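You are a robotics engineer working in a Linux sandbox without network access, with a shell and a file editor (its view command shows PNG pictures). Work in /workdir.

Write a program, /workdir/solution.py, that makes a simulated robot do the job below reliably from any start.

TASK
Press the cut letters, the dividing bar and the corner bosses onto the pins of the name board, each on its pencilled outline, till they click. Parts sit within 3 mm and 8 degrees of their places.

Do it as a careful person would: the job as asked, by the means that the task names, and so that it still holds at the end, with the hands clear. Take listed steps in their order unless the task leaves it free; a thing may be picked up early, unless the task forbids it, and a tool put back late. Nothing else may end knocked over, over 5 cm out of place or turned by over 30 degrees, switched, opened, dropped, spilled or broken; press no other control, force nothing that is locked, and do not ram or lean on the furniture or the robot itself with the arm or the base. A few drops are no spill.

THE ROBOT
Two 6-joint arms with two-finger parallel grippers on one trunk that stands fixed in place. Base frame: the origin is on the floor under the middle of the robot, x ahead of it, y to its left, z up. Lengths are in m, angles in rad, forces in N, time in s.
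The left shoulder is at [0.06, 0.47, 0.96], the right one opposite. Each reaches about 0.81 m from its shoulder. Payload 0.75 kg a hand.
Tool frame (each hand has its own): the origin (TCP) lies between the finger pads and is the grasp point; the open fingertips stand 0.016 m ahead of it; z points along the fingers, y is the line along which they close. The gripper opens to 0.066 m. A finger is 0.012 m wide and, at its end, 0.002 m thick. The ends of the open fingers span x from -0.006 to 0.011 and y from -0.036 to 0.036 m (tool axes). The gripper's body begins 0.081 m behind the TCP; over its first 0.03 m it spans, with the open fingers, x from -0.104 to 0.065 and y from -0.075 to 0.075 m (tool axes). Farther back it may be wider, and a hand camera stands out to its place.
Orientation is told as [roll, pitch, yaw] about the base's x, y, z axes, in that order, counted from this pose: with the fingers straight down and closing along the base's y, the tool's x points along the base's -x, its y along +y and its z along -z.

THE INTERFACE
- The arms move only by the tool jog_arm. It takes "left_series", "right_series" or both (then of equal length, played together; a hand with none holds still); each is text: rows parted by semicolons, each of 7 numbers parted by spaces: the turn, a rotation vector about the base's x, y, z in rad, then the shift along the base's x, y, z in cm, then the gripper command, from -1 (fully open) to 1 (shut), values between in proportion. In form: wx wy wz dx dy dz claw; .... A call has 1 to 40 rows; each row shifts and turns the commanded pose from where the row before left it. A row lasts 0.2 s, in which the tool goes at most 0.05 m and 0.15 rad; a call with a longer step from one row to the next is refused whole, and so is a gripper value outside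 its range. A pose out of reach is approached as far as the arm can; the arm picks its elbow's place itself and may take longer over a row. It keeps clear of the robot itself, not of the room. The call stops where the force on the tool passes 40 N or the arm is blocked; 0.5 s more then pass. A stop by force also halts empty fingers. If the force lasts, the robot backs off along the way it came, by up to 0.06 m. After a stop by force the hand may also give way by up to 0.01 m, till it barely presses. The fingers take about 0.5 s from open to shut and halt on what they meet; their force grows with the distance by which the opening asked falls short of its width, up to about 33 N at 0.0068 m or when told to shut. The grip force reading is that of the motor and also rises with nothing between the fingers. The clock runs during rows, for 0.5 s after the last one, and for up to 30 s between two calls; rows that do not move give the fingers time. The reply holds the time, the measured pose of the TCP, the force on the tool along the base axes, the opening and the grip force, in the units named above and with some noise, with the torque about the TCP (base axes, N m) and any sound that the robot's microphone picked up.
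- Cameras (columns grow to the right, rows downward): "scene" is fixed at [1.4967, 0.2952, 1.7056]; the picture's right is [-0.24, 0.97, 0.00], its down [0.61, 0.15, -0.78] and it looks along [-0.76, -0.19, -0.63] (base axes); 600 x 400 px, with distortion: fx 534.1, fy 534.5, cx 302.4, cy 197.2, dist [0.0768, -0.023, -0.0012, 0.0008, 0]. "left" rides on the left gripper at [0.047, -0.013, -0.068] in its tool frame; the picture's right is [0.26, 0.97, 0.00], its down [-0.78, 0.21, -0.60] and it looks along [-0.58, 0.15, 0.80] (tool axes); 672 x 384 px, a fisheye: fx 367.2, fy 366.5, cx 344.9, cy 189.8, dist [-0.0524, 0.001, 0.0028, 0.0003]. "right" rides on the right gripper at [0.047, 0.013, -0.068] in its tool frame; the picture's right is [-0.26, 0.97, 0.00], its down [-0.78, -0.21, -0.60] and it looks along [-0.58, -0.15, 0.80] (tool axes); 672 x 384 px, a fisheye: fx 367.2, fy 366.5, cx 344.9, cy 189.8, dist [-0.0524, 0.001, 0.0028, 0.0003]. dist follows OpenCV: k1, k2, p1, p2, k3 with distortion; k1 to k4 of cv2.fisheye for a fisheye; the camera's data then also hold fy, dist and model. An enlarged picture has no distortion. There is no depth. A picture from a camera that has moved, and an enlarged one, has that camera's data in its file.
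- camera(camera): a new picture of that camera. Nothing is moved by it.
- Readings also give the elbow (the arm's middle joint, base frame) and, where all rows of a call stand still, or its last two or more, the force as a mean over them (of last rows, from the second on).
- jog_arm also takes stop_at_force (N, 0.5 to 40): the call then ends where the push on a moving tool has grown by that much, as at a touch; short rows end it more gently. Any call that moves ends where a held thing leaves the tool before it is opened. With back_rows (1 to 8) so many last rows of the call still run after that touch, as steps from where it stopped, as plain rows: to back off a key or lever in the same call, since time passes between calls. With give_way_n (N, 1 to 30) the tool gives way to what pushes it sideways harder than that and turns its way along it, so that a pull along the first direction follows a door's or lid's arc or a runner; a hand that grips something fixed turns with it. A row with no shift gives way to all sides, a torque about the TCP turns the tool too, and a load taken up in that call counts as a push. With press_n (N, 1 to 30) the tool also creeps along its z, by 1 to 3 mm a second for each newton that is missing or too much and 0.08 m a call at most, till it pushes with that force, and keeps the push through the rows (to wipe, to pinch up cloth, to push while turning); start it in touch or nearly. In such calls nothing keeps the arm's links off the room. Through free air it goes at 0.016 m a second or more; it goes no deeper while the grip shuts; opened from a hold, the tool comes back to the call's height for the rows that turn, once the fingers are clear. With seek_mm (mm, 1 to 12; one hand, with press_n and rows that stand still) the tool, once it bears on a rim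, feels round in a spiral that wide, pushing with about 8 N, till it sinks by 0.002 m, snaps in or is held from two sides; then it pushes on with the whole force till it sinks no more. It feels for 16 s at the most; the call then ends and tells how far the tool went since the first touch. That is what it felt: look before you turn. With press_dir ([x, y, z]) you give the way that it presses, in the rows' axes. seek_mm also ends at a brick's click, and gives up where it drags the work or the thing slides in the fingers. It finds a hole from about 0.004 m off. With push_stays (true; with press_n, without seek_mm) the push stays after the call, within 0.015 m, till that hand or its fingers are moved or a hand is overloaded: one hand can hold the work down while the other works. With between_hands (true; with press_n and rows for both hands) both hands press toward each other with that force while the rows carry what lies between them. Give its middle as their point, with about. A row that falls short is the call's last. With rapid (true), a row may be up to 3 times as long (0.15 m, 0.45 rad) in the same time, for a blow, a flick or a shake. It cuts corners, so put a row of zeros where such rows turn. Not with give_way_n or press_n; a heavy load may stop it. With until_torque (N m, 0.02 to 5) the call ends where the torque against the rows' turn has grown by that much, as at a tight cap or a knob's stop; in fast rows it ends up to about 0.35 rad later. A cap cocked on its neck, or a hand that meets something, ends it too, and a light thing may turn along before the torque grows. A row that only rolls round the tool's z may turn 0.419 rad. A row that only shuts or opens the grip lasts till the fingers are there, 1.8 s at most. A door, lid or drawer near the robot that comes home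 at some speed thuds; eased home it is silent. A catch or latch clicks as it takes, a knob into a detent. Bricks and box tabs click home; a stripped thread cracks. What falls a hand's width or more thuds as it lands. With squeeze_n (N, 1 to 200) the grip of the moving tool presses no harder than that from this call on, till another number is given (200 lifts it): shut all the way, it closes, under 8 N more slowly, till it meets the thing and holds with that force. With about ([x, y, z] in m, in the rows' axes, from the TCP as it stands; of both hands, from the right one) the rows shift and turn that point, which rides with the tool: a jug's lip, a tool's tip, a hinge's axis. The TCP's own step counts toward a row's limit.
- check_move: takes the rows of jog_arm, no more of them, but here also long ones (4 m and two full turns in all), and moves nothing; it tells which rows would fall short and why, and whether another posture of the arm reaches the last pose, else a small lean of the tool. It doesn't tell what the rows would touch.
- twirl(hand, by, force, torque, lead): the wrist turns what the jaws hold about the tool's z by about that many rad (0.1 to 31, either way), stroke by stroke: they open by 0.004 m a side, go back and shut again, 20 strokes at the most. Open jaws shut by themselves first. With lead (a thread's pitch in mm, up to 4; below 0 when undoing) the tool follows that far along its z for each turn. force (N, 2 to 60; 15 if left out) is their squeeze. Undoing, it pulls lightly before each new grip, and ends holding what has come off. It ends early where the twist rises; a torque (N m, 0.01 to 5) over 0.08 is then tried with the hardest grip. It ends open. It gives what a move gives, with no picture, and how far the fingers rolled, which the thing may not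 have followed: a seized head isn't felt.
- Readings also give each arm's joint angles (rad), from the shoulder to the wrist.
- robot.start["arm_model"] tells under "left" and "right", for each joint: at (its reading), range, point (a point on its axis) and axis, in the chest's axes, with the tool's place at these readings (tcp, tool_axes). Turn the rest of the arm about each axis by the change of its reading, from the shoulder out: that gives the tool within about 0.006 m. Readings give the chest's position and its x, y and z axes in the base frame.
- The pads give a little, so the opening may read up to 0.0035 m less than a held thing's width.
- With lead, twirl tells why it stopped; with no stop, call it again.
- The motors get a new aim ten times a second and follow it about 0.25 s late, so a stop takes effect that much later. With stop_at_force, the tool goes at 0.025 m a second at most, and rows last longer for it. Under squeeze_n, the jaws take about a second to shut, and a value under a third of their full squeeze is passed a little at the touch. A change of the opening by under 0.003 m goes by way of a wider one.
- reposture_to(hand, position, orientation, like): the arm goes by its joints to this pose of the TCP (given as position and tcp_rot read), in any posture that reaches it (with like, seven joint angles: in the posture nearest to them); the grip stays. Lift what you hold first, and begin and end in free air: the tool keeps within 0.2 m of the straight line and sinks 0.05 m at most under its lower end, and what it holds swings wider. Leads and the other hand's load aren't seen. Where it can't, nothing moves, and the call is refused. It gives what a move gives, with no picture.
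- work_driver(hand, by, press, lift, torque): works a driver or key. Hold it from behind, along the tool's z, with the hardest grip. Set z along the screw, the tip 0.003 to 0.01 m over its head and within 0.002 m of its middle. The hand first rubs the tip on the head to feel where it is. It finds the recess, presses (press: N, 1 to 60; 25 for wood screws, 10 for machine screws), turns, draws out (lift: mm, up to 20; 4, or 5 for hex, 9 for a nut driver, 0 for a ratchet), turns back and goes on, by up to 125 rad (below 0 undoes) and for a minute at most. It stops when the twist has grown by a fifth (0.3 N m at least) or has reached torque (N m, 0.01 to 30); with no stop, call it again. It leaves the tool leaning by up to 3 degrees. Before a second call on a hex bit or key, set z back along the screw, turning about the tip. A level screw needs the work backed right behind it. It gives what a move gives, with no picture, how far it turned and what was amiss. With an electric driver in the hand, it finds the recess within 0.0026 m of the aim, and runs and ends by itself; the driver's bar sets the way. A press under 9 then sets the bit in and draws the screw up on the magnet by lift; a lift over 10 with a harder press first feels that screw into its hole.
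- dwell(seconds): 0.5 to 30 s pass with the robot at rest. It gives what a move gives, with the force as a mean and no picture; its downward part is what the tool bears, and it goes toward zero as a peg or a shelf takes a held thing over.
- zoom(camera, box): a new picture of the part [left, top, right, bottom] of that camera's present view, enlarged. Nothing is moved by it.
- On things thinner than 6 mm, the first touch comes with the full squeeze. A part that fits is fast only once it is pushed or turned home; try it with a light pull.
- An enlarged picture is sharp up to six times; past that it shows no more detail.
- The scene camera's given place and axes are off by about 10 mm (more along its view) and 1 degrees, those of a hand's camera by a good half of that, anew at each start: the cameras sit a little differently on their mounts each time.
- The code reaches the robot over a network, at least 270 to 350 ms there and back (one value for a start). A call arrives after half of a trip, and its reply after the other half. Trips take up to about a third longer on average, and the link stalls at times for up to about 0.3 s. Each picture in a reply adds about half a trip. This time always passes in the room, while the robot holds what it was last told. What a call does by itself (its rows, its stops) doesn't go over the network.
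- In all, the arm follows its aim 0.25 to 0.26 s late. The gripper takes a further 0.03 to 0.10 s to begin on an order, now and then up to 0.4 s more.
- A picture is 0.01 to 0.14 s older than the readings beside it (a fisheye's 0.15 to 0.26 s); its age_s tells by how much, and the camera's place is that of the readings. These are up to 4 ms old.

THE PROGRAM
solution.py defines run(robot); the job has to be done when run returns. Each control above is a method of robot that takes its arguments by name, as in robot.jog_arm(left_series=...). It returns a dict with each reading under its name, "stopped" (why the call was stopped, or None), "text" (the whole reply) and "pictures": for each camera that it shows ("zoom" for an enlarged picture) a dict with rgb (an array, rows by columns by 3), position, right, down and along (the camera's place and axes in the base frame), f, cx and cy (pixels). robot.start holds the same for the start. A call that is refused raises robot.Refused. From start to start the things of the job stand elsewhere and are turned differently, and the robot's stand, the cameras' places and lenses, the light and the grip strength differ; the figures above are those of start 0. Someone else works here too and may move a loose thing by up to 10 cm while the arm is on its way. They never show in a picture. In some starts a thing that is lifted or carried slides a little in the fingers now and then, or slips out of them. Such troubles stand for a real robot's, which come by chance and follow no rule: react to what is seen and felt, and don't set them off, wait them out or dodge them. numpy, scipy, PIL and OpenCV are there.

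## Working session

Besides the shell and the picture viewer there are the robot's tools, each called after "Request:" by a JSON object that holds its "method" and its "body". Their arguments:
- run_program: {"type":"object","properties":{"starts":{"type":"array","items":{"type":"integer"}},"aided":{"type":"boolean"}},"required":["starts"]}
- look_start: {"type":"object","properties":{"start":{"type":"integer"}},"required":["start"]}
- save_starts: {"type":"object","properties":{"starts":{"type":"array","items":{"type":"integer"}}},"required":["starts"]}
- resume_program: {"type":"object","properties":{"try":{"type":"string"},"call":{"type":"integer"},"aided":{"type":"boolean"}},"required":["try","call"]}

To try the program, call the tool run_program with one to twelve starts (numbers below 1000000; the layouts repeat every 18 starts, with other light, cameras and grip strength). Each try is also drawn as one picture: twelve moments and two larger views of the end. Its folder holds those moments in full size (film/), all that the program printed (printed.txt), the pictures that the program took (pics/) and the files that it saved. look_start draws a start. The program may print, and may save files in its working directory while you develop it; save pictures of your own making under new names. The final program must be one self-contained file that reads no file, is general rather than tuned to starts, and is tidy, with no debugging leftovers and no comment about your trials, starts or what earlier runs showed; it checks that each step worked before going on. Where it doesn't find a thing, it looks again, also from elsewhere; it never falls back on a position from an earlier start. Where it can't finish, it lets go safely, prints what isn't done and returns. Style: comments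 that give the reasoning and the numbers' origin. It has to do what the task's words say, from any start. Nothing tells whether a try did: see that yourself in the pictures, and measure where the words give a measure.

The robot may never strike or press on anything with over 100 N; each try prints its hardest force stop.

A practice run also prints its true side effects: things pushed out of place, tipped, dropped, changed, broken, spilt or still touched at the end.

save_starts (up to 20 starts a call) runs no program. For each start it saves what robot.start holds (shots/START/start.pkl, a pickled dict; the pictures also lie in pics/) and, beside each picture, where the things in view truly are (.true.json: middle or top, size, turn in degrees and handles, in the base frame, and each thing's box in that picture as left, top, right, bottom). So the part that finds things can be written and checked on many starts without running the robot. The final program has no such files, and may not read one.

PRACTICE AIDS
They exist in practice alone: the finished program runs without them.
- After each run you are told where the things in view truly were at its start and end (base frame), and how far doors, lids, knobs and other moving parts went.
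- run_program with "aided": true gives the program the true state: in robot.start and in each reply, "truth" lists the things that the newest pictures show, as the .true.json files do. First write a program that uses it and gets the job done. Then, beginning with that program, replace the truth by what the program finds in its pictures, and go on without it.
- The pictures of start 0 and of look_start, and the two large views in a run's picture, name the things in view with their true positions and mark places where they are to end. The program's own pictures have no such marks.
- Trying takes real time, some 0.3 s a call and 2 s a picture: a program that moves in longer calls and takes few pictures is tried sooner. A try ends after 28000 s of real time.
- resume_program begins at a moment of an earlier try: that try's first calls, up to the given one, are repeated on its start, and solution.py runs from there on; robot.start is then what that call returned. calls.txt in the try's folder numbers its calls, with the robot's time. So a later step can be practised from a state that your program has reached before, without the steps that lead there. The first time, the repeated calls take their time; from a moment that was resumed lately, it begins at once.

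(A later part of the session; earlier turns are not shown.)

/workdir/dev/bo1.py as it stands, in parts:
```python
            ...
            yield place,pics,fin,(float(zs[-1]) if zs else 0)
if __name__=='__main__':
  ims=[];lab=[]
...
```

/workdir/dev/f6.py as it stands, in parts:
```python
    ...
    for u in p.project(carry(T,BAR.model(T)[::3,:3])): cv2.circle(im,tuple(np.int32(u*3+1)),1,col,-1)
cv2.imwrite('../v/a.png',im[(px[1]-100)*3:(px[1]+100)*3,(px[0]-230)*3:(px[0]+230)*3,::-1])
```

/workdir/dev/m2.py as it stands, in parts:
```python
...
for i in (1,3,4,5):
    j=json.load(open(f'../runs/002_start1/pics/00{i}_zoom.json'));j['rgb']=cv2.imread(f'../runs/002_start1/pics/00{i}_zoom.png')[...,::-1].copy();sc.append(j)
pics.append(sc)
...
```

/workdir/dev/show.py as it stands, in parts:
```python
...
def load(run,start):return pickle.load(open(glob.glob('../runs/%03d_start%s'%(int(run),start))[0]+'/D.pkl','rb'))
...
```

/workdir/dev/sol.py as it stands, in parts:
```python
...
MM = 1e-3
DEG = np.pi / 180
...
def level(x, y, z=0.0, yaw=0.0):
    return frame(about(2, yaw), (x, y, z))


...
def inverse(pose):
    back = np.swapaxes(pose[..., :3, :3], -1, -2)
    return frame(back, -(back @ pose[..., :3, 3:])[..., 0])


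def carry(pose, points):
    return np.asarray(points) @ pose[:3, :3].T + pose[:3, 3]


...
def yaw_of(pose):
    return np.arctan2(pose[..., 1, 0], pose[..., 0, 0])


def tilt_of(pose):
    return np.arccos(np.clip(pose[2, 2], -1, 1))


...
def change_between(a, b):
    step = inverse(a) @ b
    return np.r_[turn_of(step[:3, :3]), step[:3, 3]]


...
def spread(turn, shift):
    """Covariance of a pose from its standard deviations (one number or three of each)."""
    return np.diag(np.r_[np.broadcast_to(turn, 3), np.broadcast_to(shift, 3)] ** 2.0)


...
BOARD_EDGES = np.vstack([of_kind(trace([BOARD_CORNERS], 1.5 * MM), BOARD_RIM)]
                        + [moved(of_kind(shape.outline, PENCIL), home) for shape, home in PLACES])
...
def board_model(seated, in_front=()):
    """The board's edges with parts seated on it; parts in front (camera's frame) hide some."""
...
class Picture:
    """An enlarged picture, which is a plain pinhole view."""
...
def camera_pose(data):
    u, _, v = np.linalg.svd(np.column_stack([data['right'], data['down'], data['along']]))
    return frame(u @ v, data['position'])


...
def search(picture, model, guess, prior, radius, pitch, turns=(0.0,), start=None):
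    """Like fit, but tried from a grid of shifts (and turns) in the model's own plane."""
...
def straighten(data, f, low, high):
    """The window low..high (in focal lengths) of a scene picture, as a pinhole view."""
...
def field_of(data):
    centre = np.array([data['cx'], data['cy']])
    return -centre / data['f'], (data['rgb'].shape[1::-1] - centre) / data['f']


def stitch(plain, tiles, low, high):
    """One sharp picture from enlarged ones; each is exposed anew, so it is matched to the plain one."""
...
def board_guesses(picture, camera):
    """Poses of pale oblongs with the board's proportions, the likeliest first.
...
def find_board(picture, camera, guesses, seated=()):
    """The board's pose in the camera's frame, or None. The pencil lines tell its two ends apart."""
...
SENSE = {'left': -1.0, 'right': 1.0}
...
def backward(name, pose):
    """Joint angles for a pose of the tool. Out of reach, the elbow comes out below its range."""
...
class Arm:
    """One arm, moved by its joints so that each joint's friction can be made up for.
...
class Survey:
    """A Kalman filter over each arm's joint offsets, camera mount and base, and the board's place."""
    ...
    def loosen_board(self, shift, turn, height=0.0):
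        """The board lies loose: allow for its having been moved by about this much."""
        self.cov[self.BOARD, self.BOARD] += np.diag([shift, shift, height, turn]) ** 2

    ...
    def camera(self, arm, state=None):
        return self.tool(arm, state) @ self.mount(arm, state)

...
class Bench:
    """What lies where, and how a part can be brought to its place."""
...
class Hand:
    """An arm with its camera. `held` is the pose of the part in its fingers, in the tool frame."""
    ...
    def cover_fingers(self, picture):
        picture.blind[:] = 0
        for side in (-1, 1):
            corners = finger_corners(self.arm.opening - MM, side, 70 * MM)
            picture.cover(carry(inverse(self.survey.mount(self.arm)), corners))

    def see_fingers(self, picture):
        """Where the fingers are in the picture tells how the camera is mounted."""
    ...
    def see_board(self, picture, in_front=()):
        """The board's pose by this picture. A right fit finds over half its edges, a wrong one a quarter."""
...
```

View /workdir/runs/036_start111/film.png

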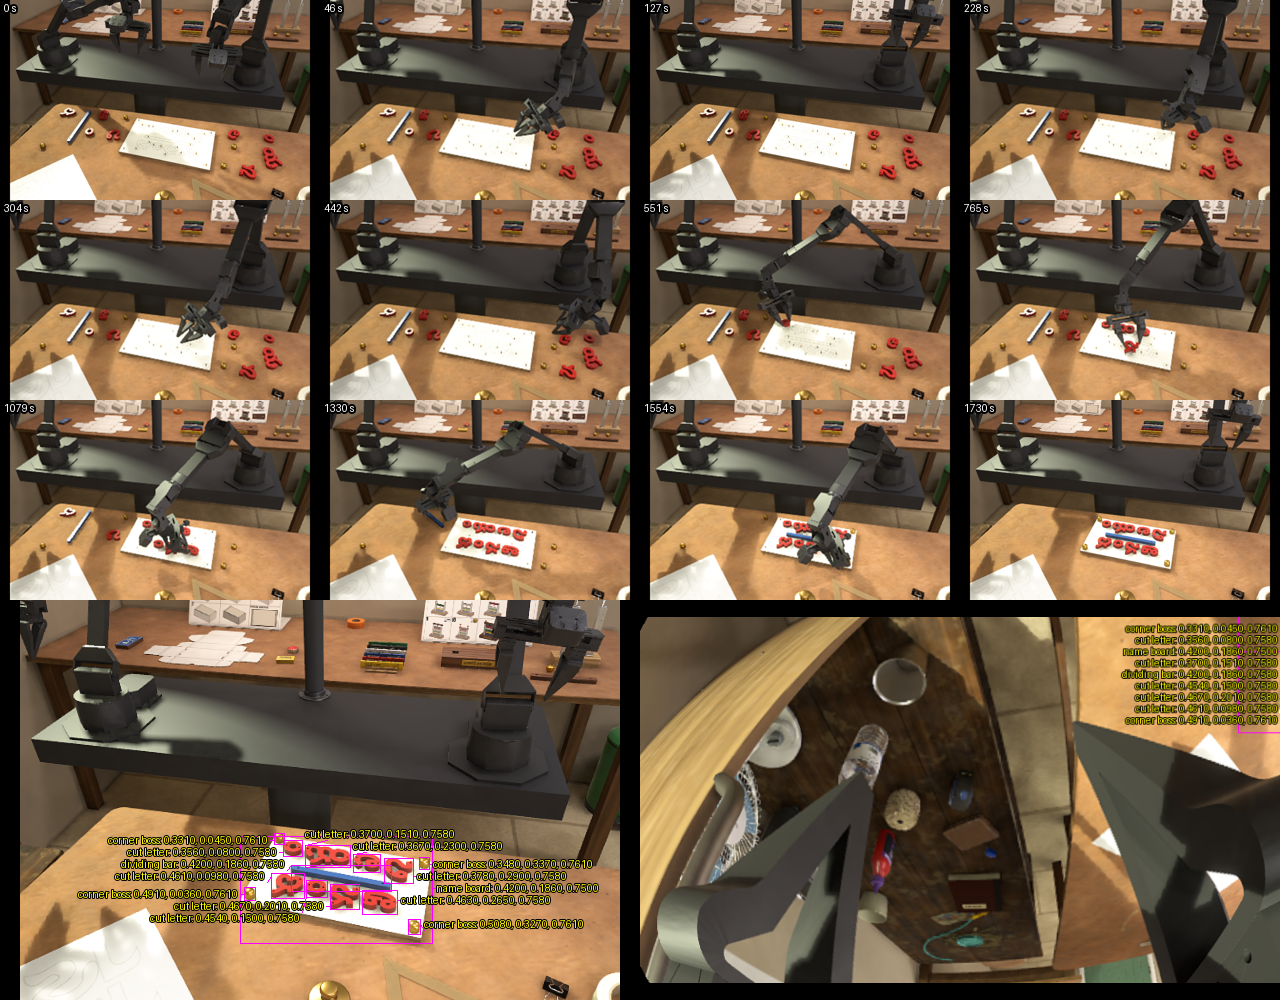

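```bash
cd /workdir/dev; python3 - <<'E'
import cv2,numpy as np,glob
R='../runs/036_start111/pics/'
names=['014','018','023','027','031','035','045','049','053','075','079','083']
import os
fs=sorted(glob.glob(R+'*_zoom.png'))
print([os.path.basename(f)[:3] for f in fs[:40]])
ims=[]
for n in names:
    f=R+n+'_zoom.png'
    if os.path.exists(f):
        im=cv2.imread(f);im=cv2.resize(im,(620,int(im.shape[0]*620/im.shape[1])));cv2.putText(im,n,(5,25),0,0.8,(0,0,255),2);ims.append(im)
h=max(i.shape[0] for i in ims);ims=[np.pad(i,((0,h-i.shape[0]),(0,0),(0,0))) for i in ims]
while len(ims)%3:ims.append(0*ims[0])
cv2.imwrite('../v/a.png',np.vstack([np.hstack(ims[i:i+3]) for i in range(0,len(ims),3)]))
E
cat ../src/50_survey.py ../src/30_vision.py
```

```text
['008', '009', '010', '011', '014', '018', '023', '027', '031', '035', '039', '040', '041', '042', '045', '049', '053', '057', '061', '065', '069', '070', '071', '072', '075', '079', '083', '087', '091', '094', '099', '100', '101', '103', '107', '110', '111', '112', '113', '114']
# ---------------------------------------------------------------------------------------------
# Calibration. The joints read a few degrees wrong and the cameras sit a little off, but these
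# errors stay the same for a whole start, so every view of the board refines them.
# ---------------------------------------------------------------------------------------------

# A finger's corners (mm) in the tool frame, y counted outwards from the pad; from its silhouette.
FINGER_TIP = np.array([(x, y, 16) for x in (-3.9, 6.1) for y in (0.1, 1.7)]) * MM
FINGER_TAPER = (np.array([(x, y, -14) for x in (-14.4, 12.0) for y in (3.0, 15.1)]) * MM
                - FINGER_TIP) / (30 * MM)


def finger_corners(opening, side, length):
    corners = np.vstack([FINGER_TIP, FINGER_TIP + FINGER_TAPER * length])
    return (corners + (0, opening / 2, 0)) * (1, side, 1)


def finger_edges(opening, eye):
    edges = np.vstack([silhouette(finger_corners(opening, side, 30 * MM), eye, DARK)
                       for side in (-1, 1)])
    return edges[edges[:, 2] > -12 * MM]


class Survey:
    """A Kalman filter over each arm's joint offsets, camera mount and base, and the board's place."""
    JOINTS = {'left': slice(0, 6), 'right': slice(18, 24)}
    MOUNTS = {'left': slice(6, 12), 'right': slice(24, 30)}
    BASES = {'left': slice(12, 18), 'right': slice(30, 36)}
    BOARD = slice(36, 40)       # x, y, z and yaw

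    def __init__(self, scene_camera):
        self.scene_camera = scene_camera
        self.forget()

    def forget(self):
        """Begin anew. The hand lies 2 to 6 degrees and some millimetres from where it is read."""
        joints = [0.025, 0.01, 0.01, 0.05, 0.04, 0.05]
        mount = [0.6 * DEG] * 3 + [4 * MM] * 3
        base = [0.005, 0.005, 0.001, 6 * MM, 6 * MM, 3 * MM]
        self.state = np.zeros(40)
        self.cov = np.diag(np.array((joints + mount + base) * 2 + [0] * 4) ** 2)

    def board(self, state=None):
        return level(*(self.state if state is None else state)[self.BOARD])

    def table(self, state=None):
        return self.board(state)[2, 3] - BOARD_THICKNESS

    def loosen_board(self, shift, turn, height=0.0):
        """The board lies loose: allow for its having been moved by about this much."""
        self.cov[self.BOARD, self.BOARD] += np.diag([shift, shift, height, turn]) ** 2

    def move_board(self, pose, shift, turn):
        """The board has been slid to this pose, give or take the shift and turn."""
        self.state[self.BOARD] = *pose[:2, 3], self.board()[2, 3], yaw_of(pose)
        self.loosen_board(shift, turn)

    def mount(self, arm, state=None):
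        return arm.mount @ nudge((self.state if state is None else state)[self.MOUNTS[arm.name]])

    def base(self, arm, state=None):
        shoulder = frame(position=SHOULDER[arm.name])
        change = (self.state if state is None else state)[self.BASES[arm.name]]
        return shoulder @ nudge(change) @ inverse(shoulder)

    def tool(self, arm, state=None, joints=None):
        """Where the tool truly is when the joints read like this (or as they do now)."""
        offsets = (self.state if state is None else state)[self.JOINTS[arm.name]]
        return self.base(arm, state) @ forward(arm.name, (arm.joints if joints is None else joints) + offsets)

    def joints_for(self, arm, pose):
        return backward(arm.name, inverse(self.base(arm)) @ pose) - self.state[self.JOINTS[arm.name]]

    def camera(self, arm, state=None):
        return self.tool(arm, state) @ self.mount(arm, state)

    def slope(self, view):
        pose = view(self.state)
        return pose, np.column_stack([change_between(pose, view(self.state + step)) / 1e-5
                                      for step in np.eye(len(self.state)) * 1e-5])

    def expect(self, view, noise):
        """Pose and covariance of view(state), a thing's pose in a camera with this noise."""
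        pose, slope = self.slope(view)
        into_thing = adjoint(inverse(pose))
        return pose, slope @ self.cov @ slope.T + into_thing @ noise @ into_thing.T

    def learn(self, view, prior, result):
        """Take in a fit that was made with the prior from expect, or with a wider one."""
        _, slope = self.slope(view)
        gain = self.cov @ slope.T @ np.linalg.inv(prior)
        state = self.state
        for _ in range(3):
            state = self.state + gain @ (change_between(view(state), result.pose)
                                         + slope @ (state - self.state))
        self.state, self.cov = state, self.cov - gain @ (prior - result.cov) @ gain.T


# ---------------------------------------------------------------------------------------------
# Seeing: the edges that a model should show are looked for in a picture, and its pose is fitted.
# ---------------------------------------------------------------------------------------------

class Picture:
    """An enlarged picture, which is a plain pinhole view."""

    def __init__(self, data):
        self.rgb = np.float32(data['rgb'])
        self.f, self.centre = data['f'], np.array([data['cx'], data['cy']])
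        self.told = camera_pose(data)
        self.blind = np.zeros(self.rgb.shape[:2], np.uint8)

    def project(self, points):
        """Pixels of points given in the camera's frame."""
        return points[..., :2] / np.maximum(points[..., 2:], 1e-3) * self.f + self.centre

    def colours(self, pixels):
        """Colours at an (n, m, 2) array of pixels; NaN outside the picture."""
        return cv2.remap(self.rgb, np.float32(np.clip(pixels, -9, 9999)), None, cv2.INTER_LINEAR,
                         borderMode=cv2.BORDER_CONSTANT, borderValue=(np.nan,) * 3)

    def holds(self, pixels, border=3):
        size = np.array(self.rgb.shape[1::-1])
        column, row = np.moveaxis(np.int32(np.clip(pixels, 0, size - 1)), -1, 0)
        return ((pixels >= border) & (pixels < size - border)).all(-1) & (self.blind[row, column] == 0)

    def cover(self, corners):
        """Leave out what lies behind the convex body with these corners (camera's frame)."""
        hull = cv2.convexHull(np.int32(np.clip(self.project(corners), -5000, 5000)))
        cv2.fillConvexPoly(self.blind, hull, 1)


def enlarge(robot, camera, middle, half):
    """The zoom tool's reply for a window of the undistorted view, in units of the focal length."""
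    lens = robot.start['pictures'][camera]
    height, width = lens['rgb'].shape[:2]
    corners = np.array(middle) + np.outer((-1, 1), (half, half * (1 if camera != 'scene' else 2 / 3)))
    radius, k = np.linalg.norm(corners, axis=1, keepdims=True) + 1e-9, lens['dist']
    bent = np.arctan(radius) if lens['model'] == 'fisheye' else radius
    pixels = (corners / radius * bent * (1 + k[0] * bent ** 2 + k[1] * bent ** 4) * lens['f']
              + (lens['cx'], lens['cy']))
    box = np.clip(pixels, [(0, 0), (20, 20)], [(width - 20, height - 20), (width, height)])
    return robot.zoom(camera=camera, box=[int(round(value)) for value in box.ravel()])


def camera_pose(data):
    u, _, v = np.linalg.svd(np.column_stack([data['right'], data['down'], data['along']]))
    return frame(u @ v, data['position'])


# Colour measures that don't depend on brightness. Typical values of redness: letter 0.5, letter
# in glare 0 to 0.3, table 0.04, board -0.05. Of brassiness: boss 0.6, table 0.2, board 0.06.
def redness(c):
    return (c[..., 0] - 2 * c[..., 1] + c[..., 2]) / (c.sum(-1) + 30)


def blueness(c):
    return (c[..., 2] - c[..., 0]) / (c.sum(-1) + 30)


def brassiness(c):
    return (c[..., 1] - c[..., 2]) / (c[..., 1] + c[..., 2] + 20)


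def paleness(c):
    return c.min(-1) / (c.max(-1) + 15)


def plausibility(kind, inner, outer):
    """How well the colours on the two sides of an edge suit its kind (0 to 1)."""
    bright_in, bright_out = inner.mean(-1), outer.mean(-1)
    if kind == PENCIL:
        return (ramp(np.minimum(paleness(inner), paleness(outer)), 0.5, 0.65)
                * ramp(np.minimum(bright_in, bright_out), 65, 90))
    if kind == BOARD_RIM:
        return (ramp(paleness(inner), 0.5, 0.65) * ramp(bright_in - bright_out, 5, 25)
                * ramp(paleness(inner) - paleness(outer), 0.02, 0.12))
    if kind == BRASS:
        return ramp(brassiness(inner) - brassiness(outer), 0.03, 0.15)
    if kind == DARK:
        return ramp(outer.max(-1) - inner.max(-1), 8, 30) * ramp(-inner.max(-1), -150, -110)
    glare = ramp(inner.min(-1), 130, 180) * ramp(inner[..., 2] - outer[..., 2], 10, 40)
    if kind == RED:
        return np.maximum(ramp(redness(inner) - redness(outer), 0.02, 0.1), 0.6 * glare)
    if kind == BLUE:
        return np.maximum(ramp(blueness(inner) - blueness(outer), 0.03, 0.12), 0.6 * glare)
    # CREASE: a top face meets its own wall or a hole, both darker and of the part's colour.
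    return (ramp(bright_in - bright_out, 2, 10)
            * ramp(np.maximum(redness(outer), blueness(outer)), 0.08, 0.2))


def edge_candidates(picture, pixels, normals, kinds, step):
    """The four likeliest edges along each normal: their offsets (pixels) and weights."""
    ticks = np.arange(-30, 31)
    colours = picture.colours(pixels[:, None] + (normals * step[:, None])[:, None] * ticks[:, None])
    inside = ndimage.minimum_filter1d(np.isfinite(colours[..., 0]), 11, axis=1)
    colours = np.nan_to_num(colours)
    light = ndimage.gaussian_filter1d(colours.mean(-1), 4, axis=1) + 25
    slope = ndimage.gaussian_filter1d(colours, 1.8, axis=1, order=1) * 4.5
    grey = slope.mean(-1, keepdims=True)
    # Shadows change brightness only, so a change of hue counts for more.
    strength = np.sqrt(0.5 * grey[..., 0] ** 2 + ((slope - grey) ** 2).sum(-1)) / light
    line, brass = kinds == PENCIL, kinds == BRASS
    strength[line] = ndimage.gaussian_filter1d(colours[line].mean(-1), 2, axis=1,
                                               order=2) * 40 / light[line]
    strength[brass] = ndimage.gaussian_filter1d(-brassiness(colours[brass]), 1.8, axis=1,
                                                order=1) * 7
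    before, after = np.roll(strength, 1, 1), np.roll(strength, -1, 1)
    weight = ((strength > before) & (strength >= after) & inside) * ramp(strength, 0.05, 0.25)
    weight[:, :5] = weight[:, -5:] = 0
    for kind in np.unique(kinds):
        rows, gap = kinds == kind, 5 if kind == PENCIL else 4
        weight[rows] *= plausibility(kind, np.roll(colours[rows], gap, 1),
                                     np.roll(colours[rows], -gap, 1))
    offset = ticks + (after - before) / (2 * np.maximum(2 * strength - before - after, 1e-6))
    best = np.argsort(-weight, axis=1)[:, :4]
    return (np.take_along_axis(offset, best, 1) * step[:, None],
            np.take_along_axis(weight, best, 1))


class Fit:
    """A model's pose in a camera's frame, its covariance, and the edges (mm) that bear it out."""

    def __init__(self, pose, cov, found, expected):
        self.pose, self.cov, self.found = pose, cov, found
        self.share = found / max(expected, 1)


def fit(picture, model, guess, prior, windows=(2, 1, 0.5, 0.25), start=None, stride=1):
    """Fit the pose of a model, near a guess whose covariance is `prior`.

    model(pose) gives the edges in view as rows of point, tangent and kind. Each edge point is
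    drawn to the picture's edges within a window (mm) that narrows from pass to pass, so clutter
    first averages out and is then left out.
    """
    pose = guess if start is None else start
    stiffness = np.linalg.inv(prior)
    information, found, expected = stiffness, 0.0, 0
    for window in windows:
        edges = model(pose)[::stride]
        if window > 0.6:
            edges = edges[edges[:, 6] != CREASE]
        seen = carry(pose, edges[:, :3])
        keep = picture.holds(picture.project(seen)) & (seen[:, 2] > 0.02)
        edges, seen = edges[keep], seen[keep]
        if len(edges) < 6:
            return Fit(pose, prior, 0.0, 0)
        pixels, scale = picture.project(seen), picture.f / seen[:, 2]
        along = unit(picture.project(carry(pose, edges[:, :3] + 1e-4 * edges[:, 3:6])) - pixels)
        normals = np.c_[-along[:, 1], along[:, 0]]
        push = np.c_[normals, -(normals * seen[:, :2]).sum(1) / seen[:, 2]] * scale[:, None]
        push = push @ pose[:3, :3]
        jacobian = np.c_[np.cross(edges[:, :3], push), push]
        sigma = np.maximum(window * MM * scale, 0.7)
        step = np.maximum(np.maximum(sigma / 9, 0.5), 0.11 * MM * scale * (edges[:, 6] == PENCIL))
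        offsets, weights = edge_candidates(picture, pixels, normals, edges[:, 6], step)
        away, change = change_between(guess, pose), np.zeros(6)
        for _ in range(5):
            near = weights * np.exp(
                -0.5 * ((offsets - (jacobian @ change)[:, None]) / sigma[:, None]) ** 2)
            mass = near.sum(1) + 1e-9
            # Neighbouring points err alike, so each counts as if it were a whole window off.
            trust = mass / (mass + 0.2) / sigma ** 2 * stride
            information = jacobian.T @ (jacobian * trust[:, None]) + stiffness
            change = np.linalg.solve(information, jacobian.T @ (
                trust * (near * offsets).sum(1) / mass) - stiffness @ away)
        pose = pose @ nudge(change)
        found, expected = np.minimum(mass, 1).sum() * stride, len(edges) * stride
    return Fit(pose, np.linalg.inv(information), found, expected)


def search(picture, model, guess, prior, radius, pitch, turns=(0.0,), start=None):
    """Like fit, but tried from a grid of shifts (and turns) in the model's own plane."""
    ticks = np.arange(-round(radius / pitch), round(radius / pitch) + 1) * pitch
    middle = guess if start is None else start
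    starts = [middle @ level(x, y, 0, turn) for x in ticks for y in ticks for turn in turns
              if np.hypot(x, y) <= radius + pitch / 2]
    edges = model(guess)
    stride = max(1, len(edges) // 150)
    rough = [fit(picture, lambda _: edges, guess, prior, (pitch / MM / 2, 1.2), pose, stride)
             for pose in starts]
    rough.sort(key=lambda result: -result.found)
    fine = [fit(picture, model, guess, prior, (1.5, 1, 0.5, 0.25), result.pose) for result in rough[:4]]
    return max(fine, key=lambda result: result.found)
```

View /workdir/v/a.png

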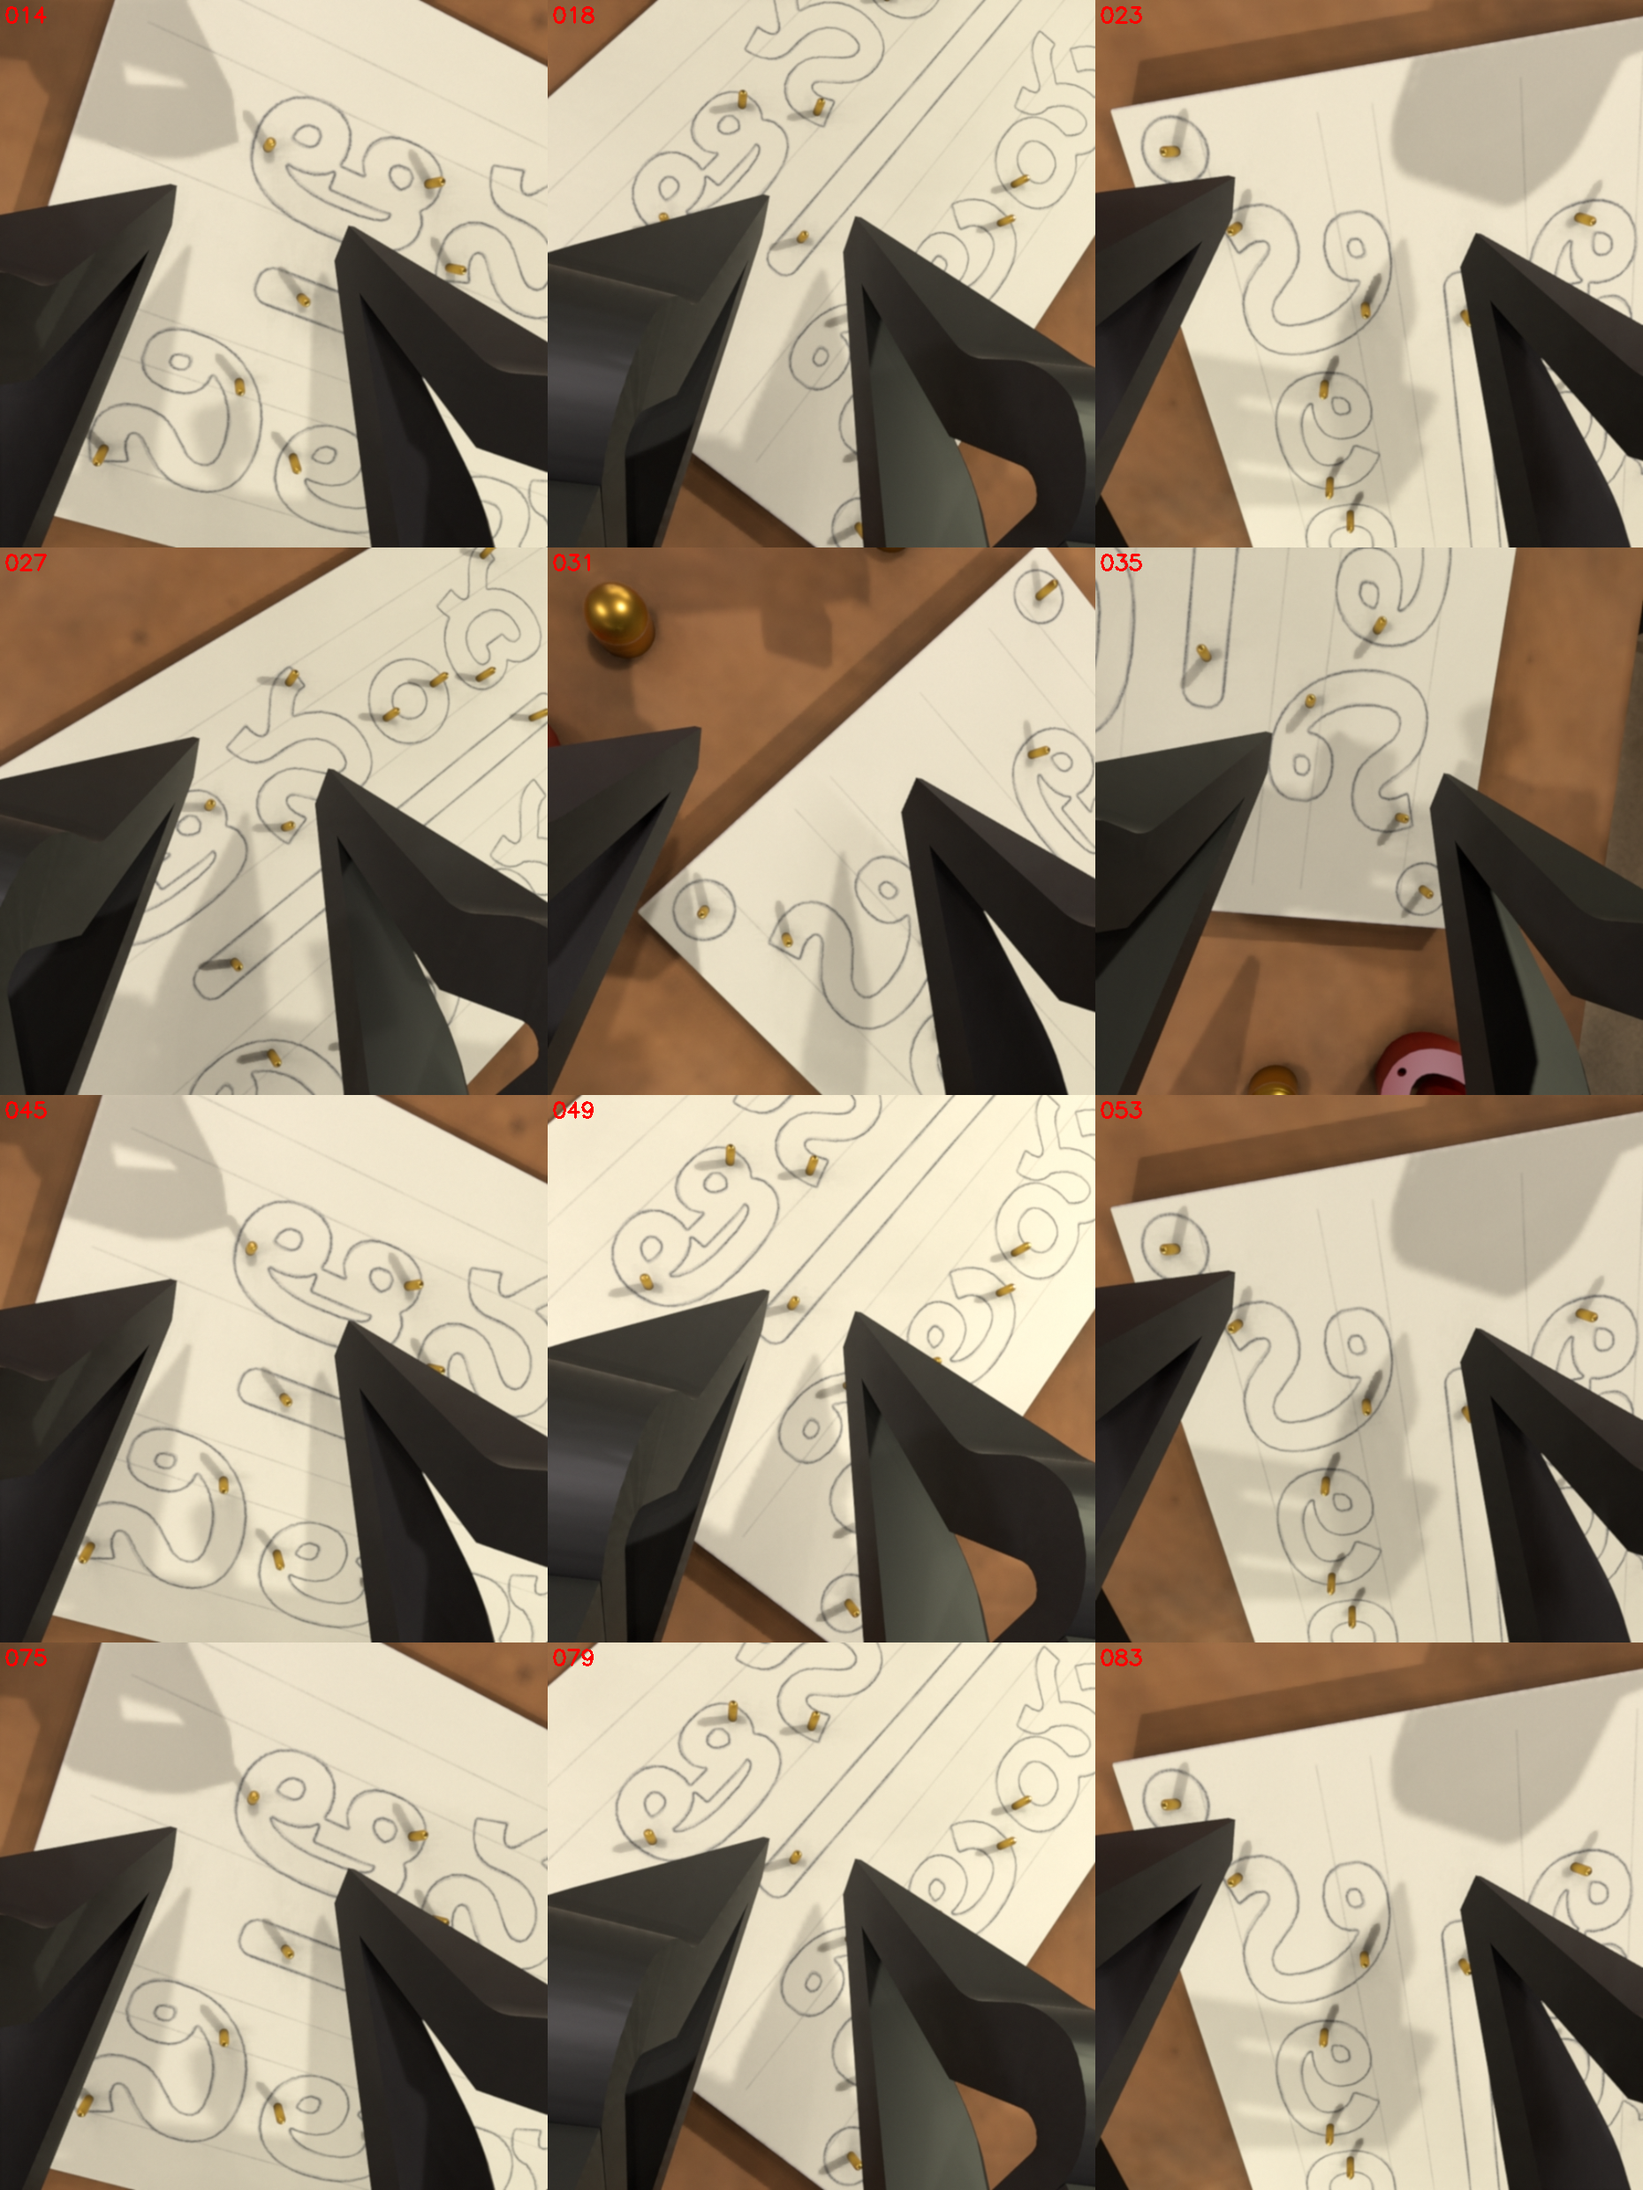

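```bash
cd /workdir/dev; cat ../runs/036_start111/pics/014_zoom.json | tr -d '\n ' | cut -c1-600; echo; cat ../runs/036_start111/pics/007_scene.json | tr -d '\n ' | cut -c1-600; echo; cat ../src/35_finding.py | sed -n 1,135p; ls
```

```text
{"position":[0.4332,0.2732,0.8823],"right":[0.2046,-0.9722,0.1142],"down":[-0.9728,-0.1889,0.1347],"along":[-0.1094,-0.1386,-0.9843],"f":537.0,"cx":329.8,"cy":359.7,"age_s":0.193}

{"position":[1.0907,0.292,1.4167],"right":[-0.2177,0.976,0.0],"down":[0.5874,0.131,-0.7986],"along":[-0.7794,-0.1739,-0.6019],"f":509.0,"cx":302.4,"cy":197.2,"fy":509.4,"dist":[0.0768,-0.023,-0.0012,0.0008,0],"model":"radial","age_s":0.046}

# ---------------------------------------------------------------------------------------------
# Finding things whose place isn't known yet.
# ---------------------------------------------------------------------------------------------

TILE = np.array([0.165, 0.11])      # half a window of the scene camera, in focal lengths
TILE_F = 1750                       # the focal length (pixels) that such a window comes with


def straighten(data, f, low, high):
    """The window low..high (in focal lengths) of a scene picture, as a pinhole view."""
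    lens = np.array([[data['f'], 0, data['cx']], [0, data.get('fy', data['f']), data['cy']], [0, 0, 1]])
    view = np.array([[f, 0, -low[0] * f], [0, f, -low[1] * f], [0, 0, 1]])
    columns, rows = cv2.initUndistortRectifyMap(lens, np.array(data.get('dist', [0.0] * 5)), None, view,
                                                tuple(np.int32((high - low) * f)), cv2.CV_32FC1)
    height, width = data['rgb'].shape[:2]
    margin = np.minimum(np.minimum(columns, width - 1 - columns), np.minimum(rows, height - 1 - rows))
    rgb = cv2.remap(data['rgb'], columns, rows, cv2.INTER_LINEAR)
    picture = Picture({**data, 'rgb': rgb, 'f': f, 'cx': view[0, 2], 'cy': view[1, 2]})
    picture.blind = np.uint8(margin < 1)
    return picture, margin


def field_of(data):
    centre = np.array([data['cx'], data['cy']])
    return -centre / data['f'], (data['rgb'].shape[1::-1] - centre) / data['f']


def stitch(plain, tiles, low, high):
    """One sharp picture from enlarged ones; each is exposed anew, so it is matched to the plain one."""
    picture, _ = straighten(plain, TILE_F, low, high)
    total, weights = 0.01 * picture.rgb, np.full(picture.blind.shape + (1,), 0.01, np.float32)
    for tile in tiles:
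        part, margin = straighten(tile, TILE_F, low, high)
        fair = (margin > 1) & (picture.blind == 0) & (np.maximum(part.rgb, picture.rgb).max(-1) < 235)
        if fair.sum() > 100:
            weight = np.float32(ramp(margin, 1, 25))[..., None]
            total += weight * part.rgb * (picture.rgb[fair].mean(0) / part.rgb[fair].mean(0))
            weights += weight
    picture.rgb = total / weights
    return picture


def sharp_scene(robot, plain, spots):
    """A sharp picture of that part of the scene camera's view which shows these points."""
    rays = carry(inverse(camera_pose(plain)), spots)
    rays = np.clip(rays[:, :2] / rays[:, 2:], *field_of(plain))
    low, high = rays.min(0), rays.max(0)
    middles = []
    for start, end, half in zip(low, high, TILE):
        count = int(np.ceil((end - start) / (1.85 * half) + 1e-6))
        middles.append(np.interp(np.arange(count) + 0.5, (0, count), (start, end)))
    tiles = [enlarge(robot, 'scene', middle, TILE[0])['pictures']['zoom']
             for middle in itertools.product(*middles)
             if (np.abs(rays - middle) < 0.93 * TILE).all(1).any()]
    return stitch(plain, tiles, low - 0.01, high + 0.01)


def along_sight(eye, points, height):
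    """Where the lines of sight from the eye to these points are at this height."""
    return eye + (points - eye) * (height - eye[2]) / np.minimum(points[..., 2:] - eye[2], -1e-3)


def onto_plane(picture, camera, pixels, height):
    rays = np.c_[(pixels - picture.centre) / picture.f, np.ones(len(pixels))]
    return along_sight(camera[:3, 3], carry(camera, rays), height)


def board_guesses(picture, camera):
    """Poses of pale oblongs with the board's proportions, the likeliest first.

    Thrown onto any level plane, the board keeps its proportions; its length then gives its height.
    """
    rgb, guesses = cv2.GaussianBlur(picture.rgb, (0, 0), 0.8), []
    for pale, bright in itertools.product((0.55, 0.65, 0.75), (100, 140)):
        mask = cv2.morphologyEx(np.uint8((paleness(rgb) > pale) & (rgb.mean(-1) > bright)),
                                cv2.MORPH_OPEN, np.ones((3, 3), np.uint8))
        for contour in cv2.findContours(mask, cv2.RETR_EXTERNAL, cv2.CHAIN_APPROX_SIMPLE)[0]:
            if cv2.contourArea(contour) < (0.08 * picture.f) ** 2:
                continue
            hull = onto_plane(picture, camera, cv2.convexHull(contour)[:, 0], camera[2, 3] - 1)
            middle, (a, b), angle = cv2.minAreaRect(np.float32(hull[:, :2]))
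            length, width = max(a, b), min(a, b)
            flaw = (1 - cv2.contourArea(np.float32(hull[:, :2])) / (a * b)
                    + abs(width / length - BOARD_HALF[1] / BOARD_HALF[0]))
            centre = camera[:3, 3] + np.r_[middle - camera[:2, 3], -1] * 2 * BOARD_HALF[0] / length
            reach = min(np.linalg.norm(centre - shoulder) for shoulder in SHOULDER.values())
            if flaw < 0.2 and reach < 0.9 and centre[0] > 0.2:
                guesses.append((flaw, level(*centre, (angle + 90 * (b > a)) * DEG)))
    return [pose for _, pose in sorted(guesses, key=lambda guess: guess[0])]


def find_board(picture, camera, guesses, seated=()):
    """The board's pose in the camera's frame, or None. The pencil lines tell its two ends apart."""
    fits = [fit(picture, board_model(seated), inverse(camera) @ guess @ level(0, 0, 0, turn),
                spread([1.5 * DEG, 1.5 * DEG, 2 * DEG], 30 * MM), (8, 4, 2, 1, 0.5))
            for guess in guesses for turn in (0, np.pi)]
    best = max(fits, key=lambda result: result.found, default=None)
    return best.pose if best and best.share > 0.55 else None


class TopView:
    """A picture thrown onto a level plane of the bench; rows run along x and columns along y."""
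    CELL = 1.5 * MM

    def __init__(self, picture, camera, height):
        self.eye, self.points = camera[:3, 3], grid_points(self.CELL, height)
        seen = carry(inverse(camera), self.points)
        pixels = picture.project(seen)
        self.valid = picture.holds(pixels) & (seen[..., 2] > 0.02)
        self.rgb = np.nan_to_num(picture.colours(pixels))

    def blur(self, values, size):
        return cv2.GaussianBlur(np.float32(values), (0, 0), size / self.CELL)

    def features(self, kind, board):
        """Where parts of this colour may lie, the direction of the edges there, and the colour.

        Glare can turn a top face white, so beside the board whiter patches count too where they are
        as thin as a part.
        """
        hue = redness(self.rgb) if kind == RED else blueness(self.rgb) + 0.1
        white = ndimage.grey_closing(self.rgb.min(-1), 3)
        glare = ramp(white / (ndimage.grey_opening(white, int(20 * MM / self.CELL)) + 10), 1.1, 1.6)
        glare *= (white > 70) & ~over_board(board, along_sight(self.eye, self.points, board[2, 3]))
        coloured = np.maximum(ramp(hue, 0.12, 0.25), 0.8 * glare) * self.valid
        solid = ndimage.binary_opening(coloured > 0.5)
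        near = ndimage.binary_dilation(solid, iterations=int(14 * MM / self.CELL))
        along_x, along_y = (ndimage.gaussian_filter(self.rgb, (0.7, 0.7, 0), order=order)
                            for order in ((1, 0, 0), (0, 1, 0)))
        energy = (along_x ** 2 + along_y ** 2).sum(-1) + (0.05 * self.rgb.mean(-1) + 3) ** 2
        edge = near * ndimage.binary_erosion(self.valid, iterations=2) / energy
        patches = [box for box in ndimage.find_objects(ndimage.label(near)[0])
                   if solid[box].sum() * self.CELL ** 2 > (8 * MM) ** 2]
        return patches, self.blur(np.dstack([(along_x ** 2 - along_y ** 2).sum(-1) * edge,
                                             2 * (along_x * along_y).sum(-1) * edge,
T6.pkl
TR.pkl
b1.py
b2.py
b3.py
b4.py
bf.pkl
bo1.py
bo2.py
bo3.py
build.py
c1.py
c5.py
crop.py
dr.py
e1.py
e2.py
e20.py
e21.py
e22.py
e3.py
e4.py
ed.py
f1.py
f2.py
f3.py
f4.py
f5.py
f6.py
f7.py
fing.pkl
gen_drawing.py
h1.py
kin.py
letters.txt
lint.py
m1.py
m2.py
m3.py
m4.py
maps
mb.py
model1.pkl
out.sh
ov.sh
p1.py
p10.py
p11.py
p2.py
p3.py
p5.py
p6.py
p6a.txt
p7.py
p8.py
p9.py
pins.pkl
q1.py
q2.py
q3.py
q4.py
q5.py
r1.py
s1.py
s2.py
s3.py
s4.py
show.py
sol.py
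src_019
src_027
src_030
src_032
src_033
t1.py
t2.py
t3.py
t4.py
t5.py
t6.py
t7.py
tex.npy
v1.py
views.pkl
vz.py
x1.py
x2.py
x3.py
x4.py
x5.py
x6.py
x7.py
x_bar.py
x_base.py
x_debug.py
x_drops.py
x_probe.py
x_pull.py
x_roll.py
x_topple.py
```

Request:
{"method": "save_starts", "body": {"starts": [111]}}

```text
shots/111: start.pkl, pics/000_scene.true.json, pics/000_right.true.json, pics/000_left.true.json
```

```bash
cd /workdir/dev; cat > k1.py <<'E'
import json,pickle,glob,sys
from sol import *
def data(f):
    d=json.load(open(f[:-4]+'.json'));d['rgb']=cv2.imread(f)[...,::-1].copy();return d
R='../runs/036_start111/pics/'
st=pickle.load(open('../shots/111/start.pkl','rb'))
class Rb: start=st
truth=level(0.424,0.184,0.752,-93*DEG)
def scene(n):
    plain=data(R+'%03d_scene.png'%n);cam=camera_pose(plain)
    ov,_=straighten(plain,plain['f'],*field_of(plain));g=board_guesses(ov,cam)[:2]
    tiles=[data(R+'%03d_zoom.png'%k) for k in range(n+1,n+5)]
    spots=np.vstack([carry(x,BOARD_EDGES[::20,:3]*1.1) for x in g])
    rays=carry(inverse(cam),spots);rays=np.clip(rays[:,:2]/rays[:,2:],*field_of(plain))
    pic=stitch(plain,tiles,rays.min(0)-.01,rays.max(0)+.01)
    return cam,cam@find_board(pic,cam,g)
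if __name__=='__main__':
  for n,views in ((7,(14,18,23,27,31,35)),(38,(45,49,53,57,61,65)),(68,(75,79,83,87,91,94))):
    cam,board=scene(n);print('scene board',board[:3,3].round(4),yaw_of(board)/DEG,'tilt',tilt_of(board)/DEG)
    sv=Survey(cam);arms=[Arm(Rb,x) for x in SENSE];bench=Bench(sv,arms);h=Hand(arms[0],bench);arm=h.arm
    sv.state[Survey.BOARD]=*board[:3,3],yaw_of(board);sv.loosen_board(15*MM,1.5*DEG,12*MM)
    for k,op in zip(views,(40,20,56,30,50,40)):
        pic=Picture(data(R+'%03d_zoom.png'%k));arm.opening=op*MM
        arm.joints=backward('left',pic.told@inverse(arm.mount));h.cover_fingers(pic)
        f=h.see_fingers(pic)
        guess=inverse(sv.camera(arm))@sv.board()
        # exhaustive reference
        model=board_model([]);prior=spread([4*DEG]*3,25*MM)
        best=max((search(pic,model,guess,prior,56*MM,7*MM,(-6*DEG,0,6*DEG),start=guess@level(0,0,z)) for z in (-20*MM,0,20*MM)),key=lambda r:r.found)
        c=inverse(guess)@best.pose
        # where the optical axis meets the board
        d=change_between(guess,best.pose)
        p=carry(inverse(guess),np.array([0,0,.13]));q=carry(c,p)-p
        try:h.see_board(pic);ok='ok'
        except Trouble as t:ok='FAIL'
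        print(k,f,ok,'ref share %.2f'%best.share,'turn',(d[:3]/DEG).round(1),'shift at view',(q/MM).round(1),'board',sv.state[Survey.BOARD].round(4),flush=True)
E
time python3 k1.py
```

```text
scene board [0.4402 0.1761 0.7231] -92.6497129078358 tilt 2.0407050925530155
14 True FAIL ref share 0.95 turn [ 1.9 -0.  -7.6] shift at view [ 12.2 -28.3  28.6] board [ 0.4402  0.1761  0.7231 -1.617 ]
18 True FAIL ref share 0.95 turn [ 0.3  5.7 -4.5] shift at view [-11.1 -33.7  17.2] board [ 0.4402  0.1761  0.7231 -1.617 ]
23 True FAIL ref share 0.95 turn [ 4.2  1.4 -6.4] shift at view [  4.7 -15.1  28.3] board [ 0.4402  0.1761  0.7231 -1.617 ]
27 True ok ref share 0.96 turn [ 0.9  5.7 -4.2] shift at view [ -9.1 -33.   17.9] board [ 0.4168  0.176   0.7513 -1.6236]
31 True ok ref share 0.94 turn [ 0.7 -0.5 -0.5] shift at view [2.6 0.5 0.2] board [ 0.414   0.1762  0.7512 -1.6343]
35 True ok ref share 0.97 turn [-0.2  0.4  0. ] shift at view [-1.   1.3  0.7] board [ 0.4132  0.1775  0.7526 -1.6396]
scene board [0.4402 0.1761 0.7231] -92.65022387058255 tilt 2.0409951633939745
45 True FAIL ref share 0.95 turn [ 2.   0.1 -7.5] shift at view [ 12.1 -28.   28.5] board [ 0.4402  0.1761  0.7231 -1.6171]
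49 True FAIL ref share 0.95 turn [ 0.4  5.7 -4.6] shift at view [-11.8 -33.2  17.7] board [ 0.4402  0.1761  0.7231 -1.6171]
53 True FAIL ref share 0.95 turn [ 4.2  1.4 -6.4] shift at view [  4.5 -15.4  27.9] board [ 0.4402  0.1761  0.7231 -1.6171]
57 True FAIL ref share 0.96 turn [ 0.9  5.7 -4.2] shift at view [ -9.3 -33.1  18. ] board [ 0.4402  0.1761  0.7231 -1.6171]
61 True FAIL ref share 0.94 turn [ 0.9 -0.5 -7.9] shift at view [ 15.  -24.8  27.6] board [ 0.4402  0.1761  0.7231 -1.6171]
65 True ok ref share 0.97 turn [ 2.4  5.2 -4.4] shift at view [-14.4 -21.5  20.6] board [ 0.4213  0.1737  0.748  -1.6029]
scene board [0.4402 0.1761 0.7231] -92.6500497130335 tilt 2.0410293462535845
75 True FAIL ref share 0.95 turn [ 2.   0.  -7.5] shift at view [ 12.2 -28.1  28.8] board [ 0.4402  0.1761  0.7231 -1.617 ]
79 True FAIL ref share 0.95 turn [ 0.4  5.6 -4.7] shift at view [-11.7 -33.6  17.5] board [ 0.4402  0.1761  0.7231 -1.617 ]
83 True ok ref share 0.95 turn [ 4.2  1.4 -6.4] shift at view [  4.6 -14.9  28.1] board [ 0.413   0.1755  0.743  -1.6308]
87 True ok ref share 0.96 turn [-1.2  1.6  1.3] shift at view [-10.4  -1.6  -3. ] board [ 0.4174  0.1781  0.7495 -1.6186]
91 True ok ref share 0.95 turn [-0.6 -0.1 -0.5] shift at view [ 0.2 -3.5 -1.1] board [ 0.4153  0.1762  0.7511 -1.6319]
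94 True ok ref share 0.97 turn [-0.4  0.2 -0. ] shift at view [-0.7  1.5  0.5] board [ 0.4143  0.1769  0.7522 -1.6374]
real	4m56.004s
user	4m51.156s
sys	0m0.452s
```

View /workdir/runs/036_start110/film.png

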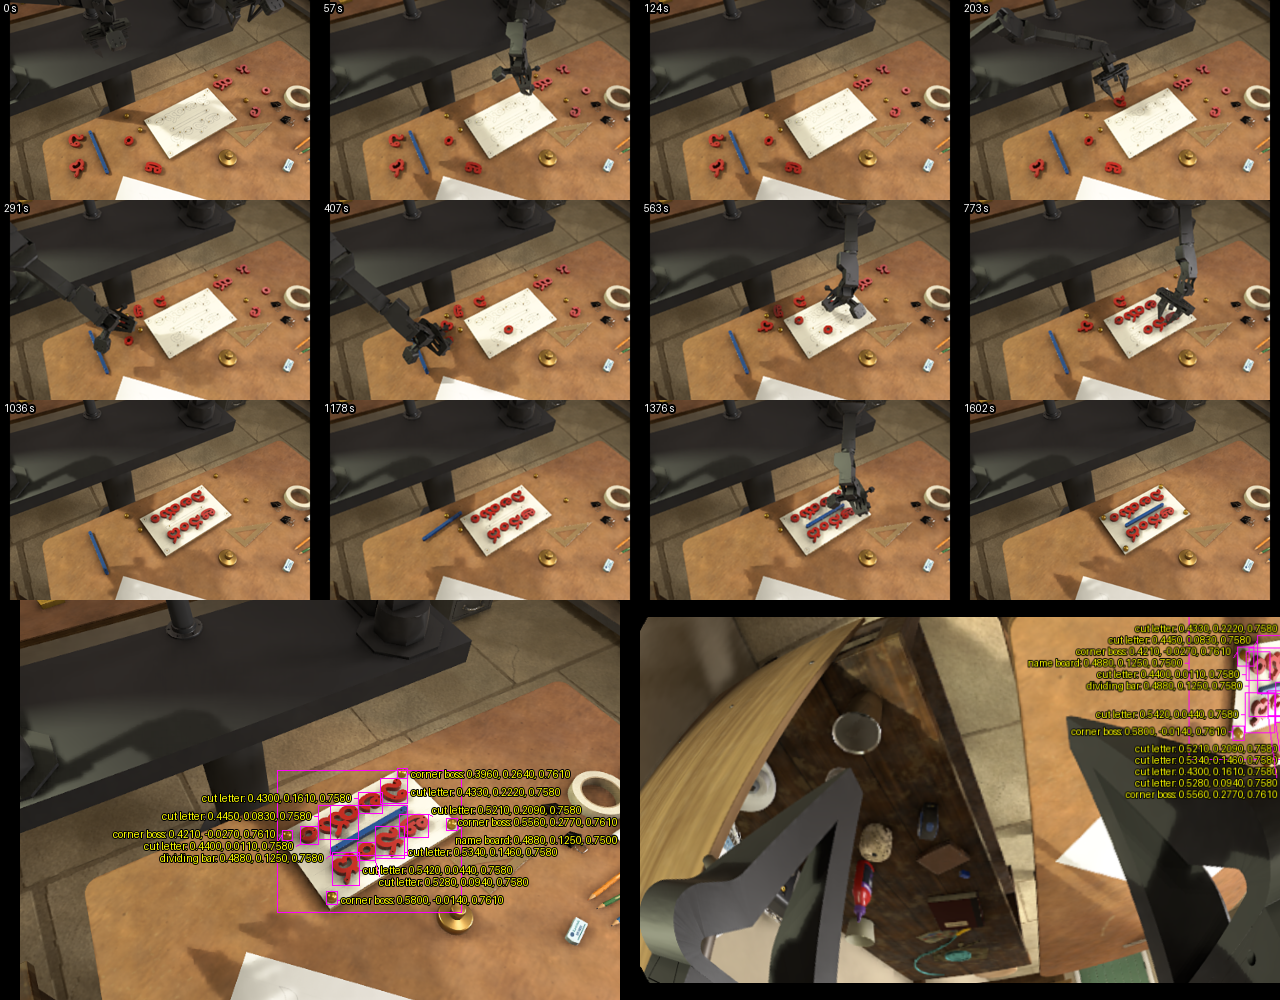

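```bash
cd /workdir/runs; for s in 110 115 117 118; do echo "== $s"; grep -n camera 036_start$s/calls.txt | tr '\n' ';'; echo; ls 036_start$s/pics | grep scene.png | tr '\n' ' '; echo; cat 036_start$s/printed.txt; done
```

```text
== 110
5:5 11.8 s camera;29:29 124.6 s camera;567:567 1035.9 s camera;608:608 1112.5 s camera;
000_scene.png 007_scene.png 040_scene.png 612_scene.png 654_scene.png 
Trying again: the bar met something above its spot.
Letting go where it is: the bar met something above its spot.
Trying again: the bar met something above its spot.
All 13 parts are pressed on.
== 115
5:5 11.4 s camera;29:29 125.2 s camera;690:690 1124.3 s camera;
000_scene.png 007_scene.png 040_scene.png 737_scene.png 
Trying again: the right camera shows no board where it was.
All 13 parts are pressed on.
== 117
5:5 11.7 s camera;29:29 122.2 s camera;910:910 1486.0 s camera;
000_scene.png 007_scene.png 040_scene.png 962_scene.png 
Trying again: the left camera shows no board where it was.
All 13 parts are pressed on.
== 118
5:5 10.9 s camera;29:29 124.8 s camera;764:764 1170.4 s camera;880:880 1323.8 s camera;
000_scene.png 007_scene.png 040_scene.png 812_scene.png 930_scene.png 
Trying again: the bar did not go onto its pins.
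Trying again: the left camera shows no boss where it was.
All 13 parts are pressed on.
```

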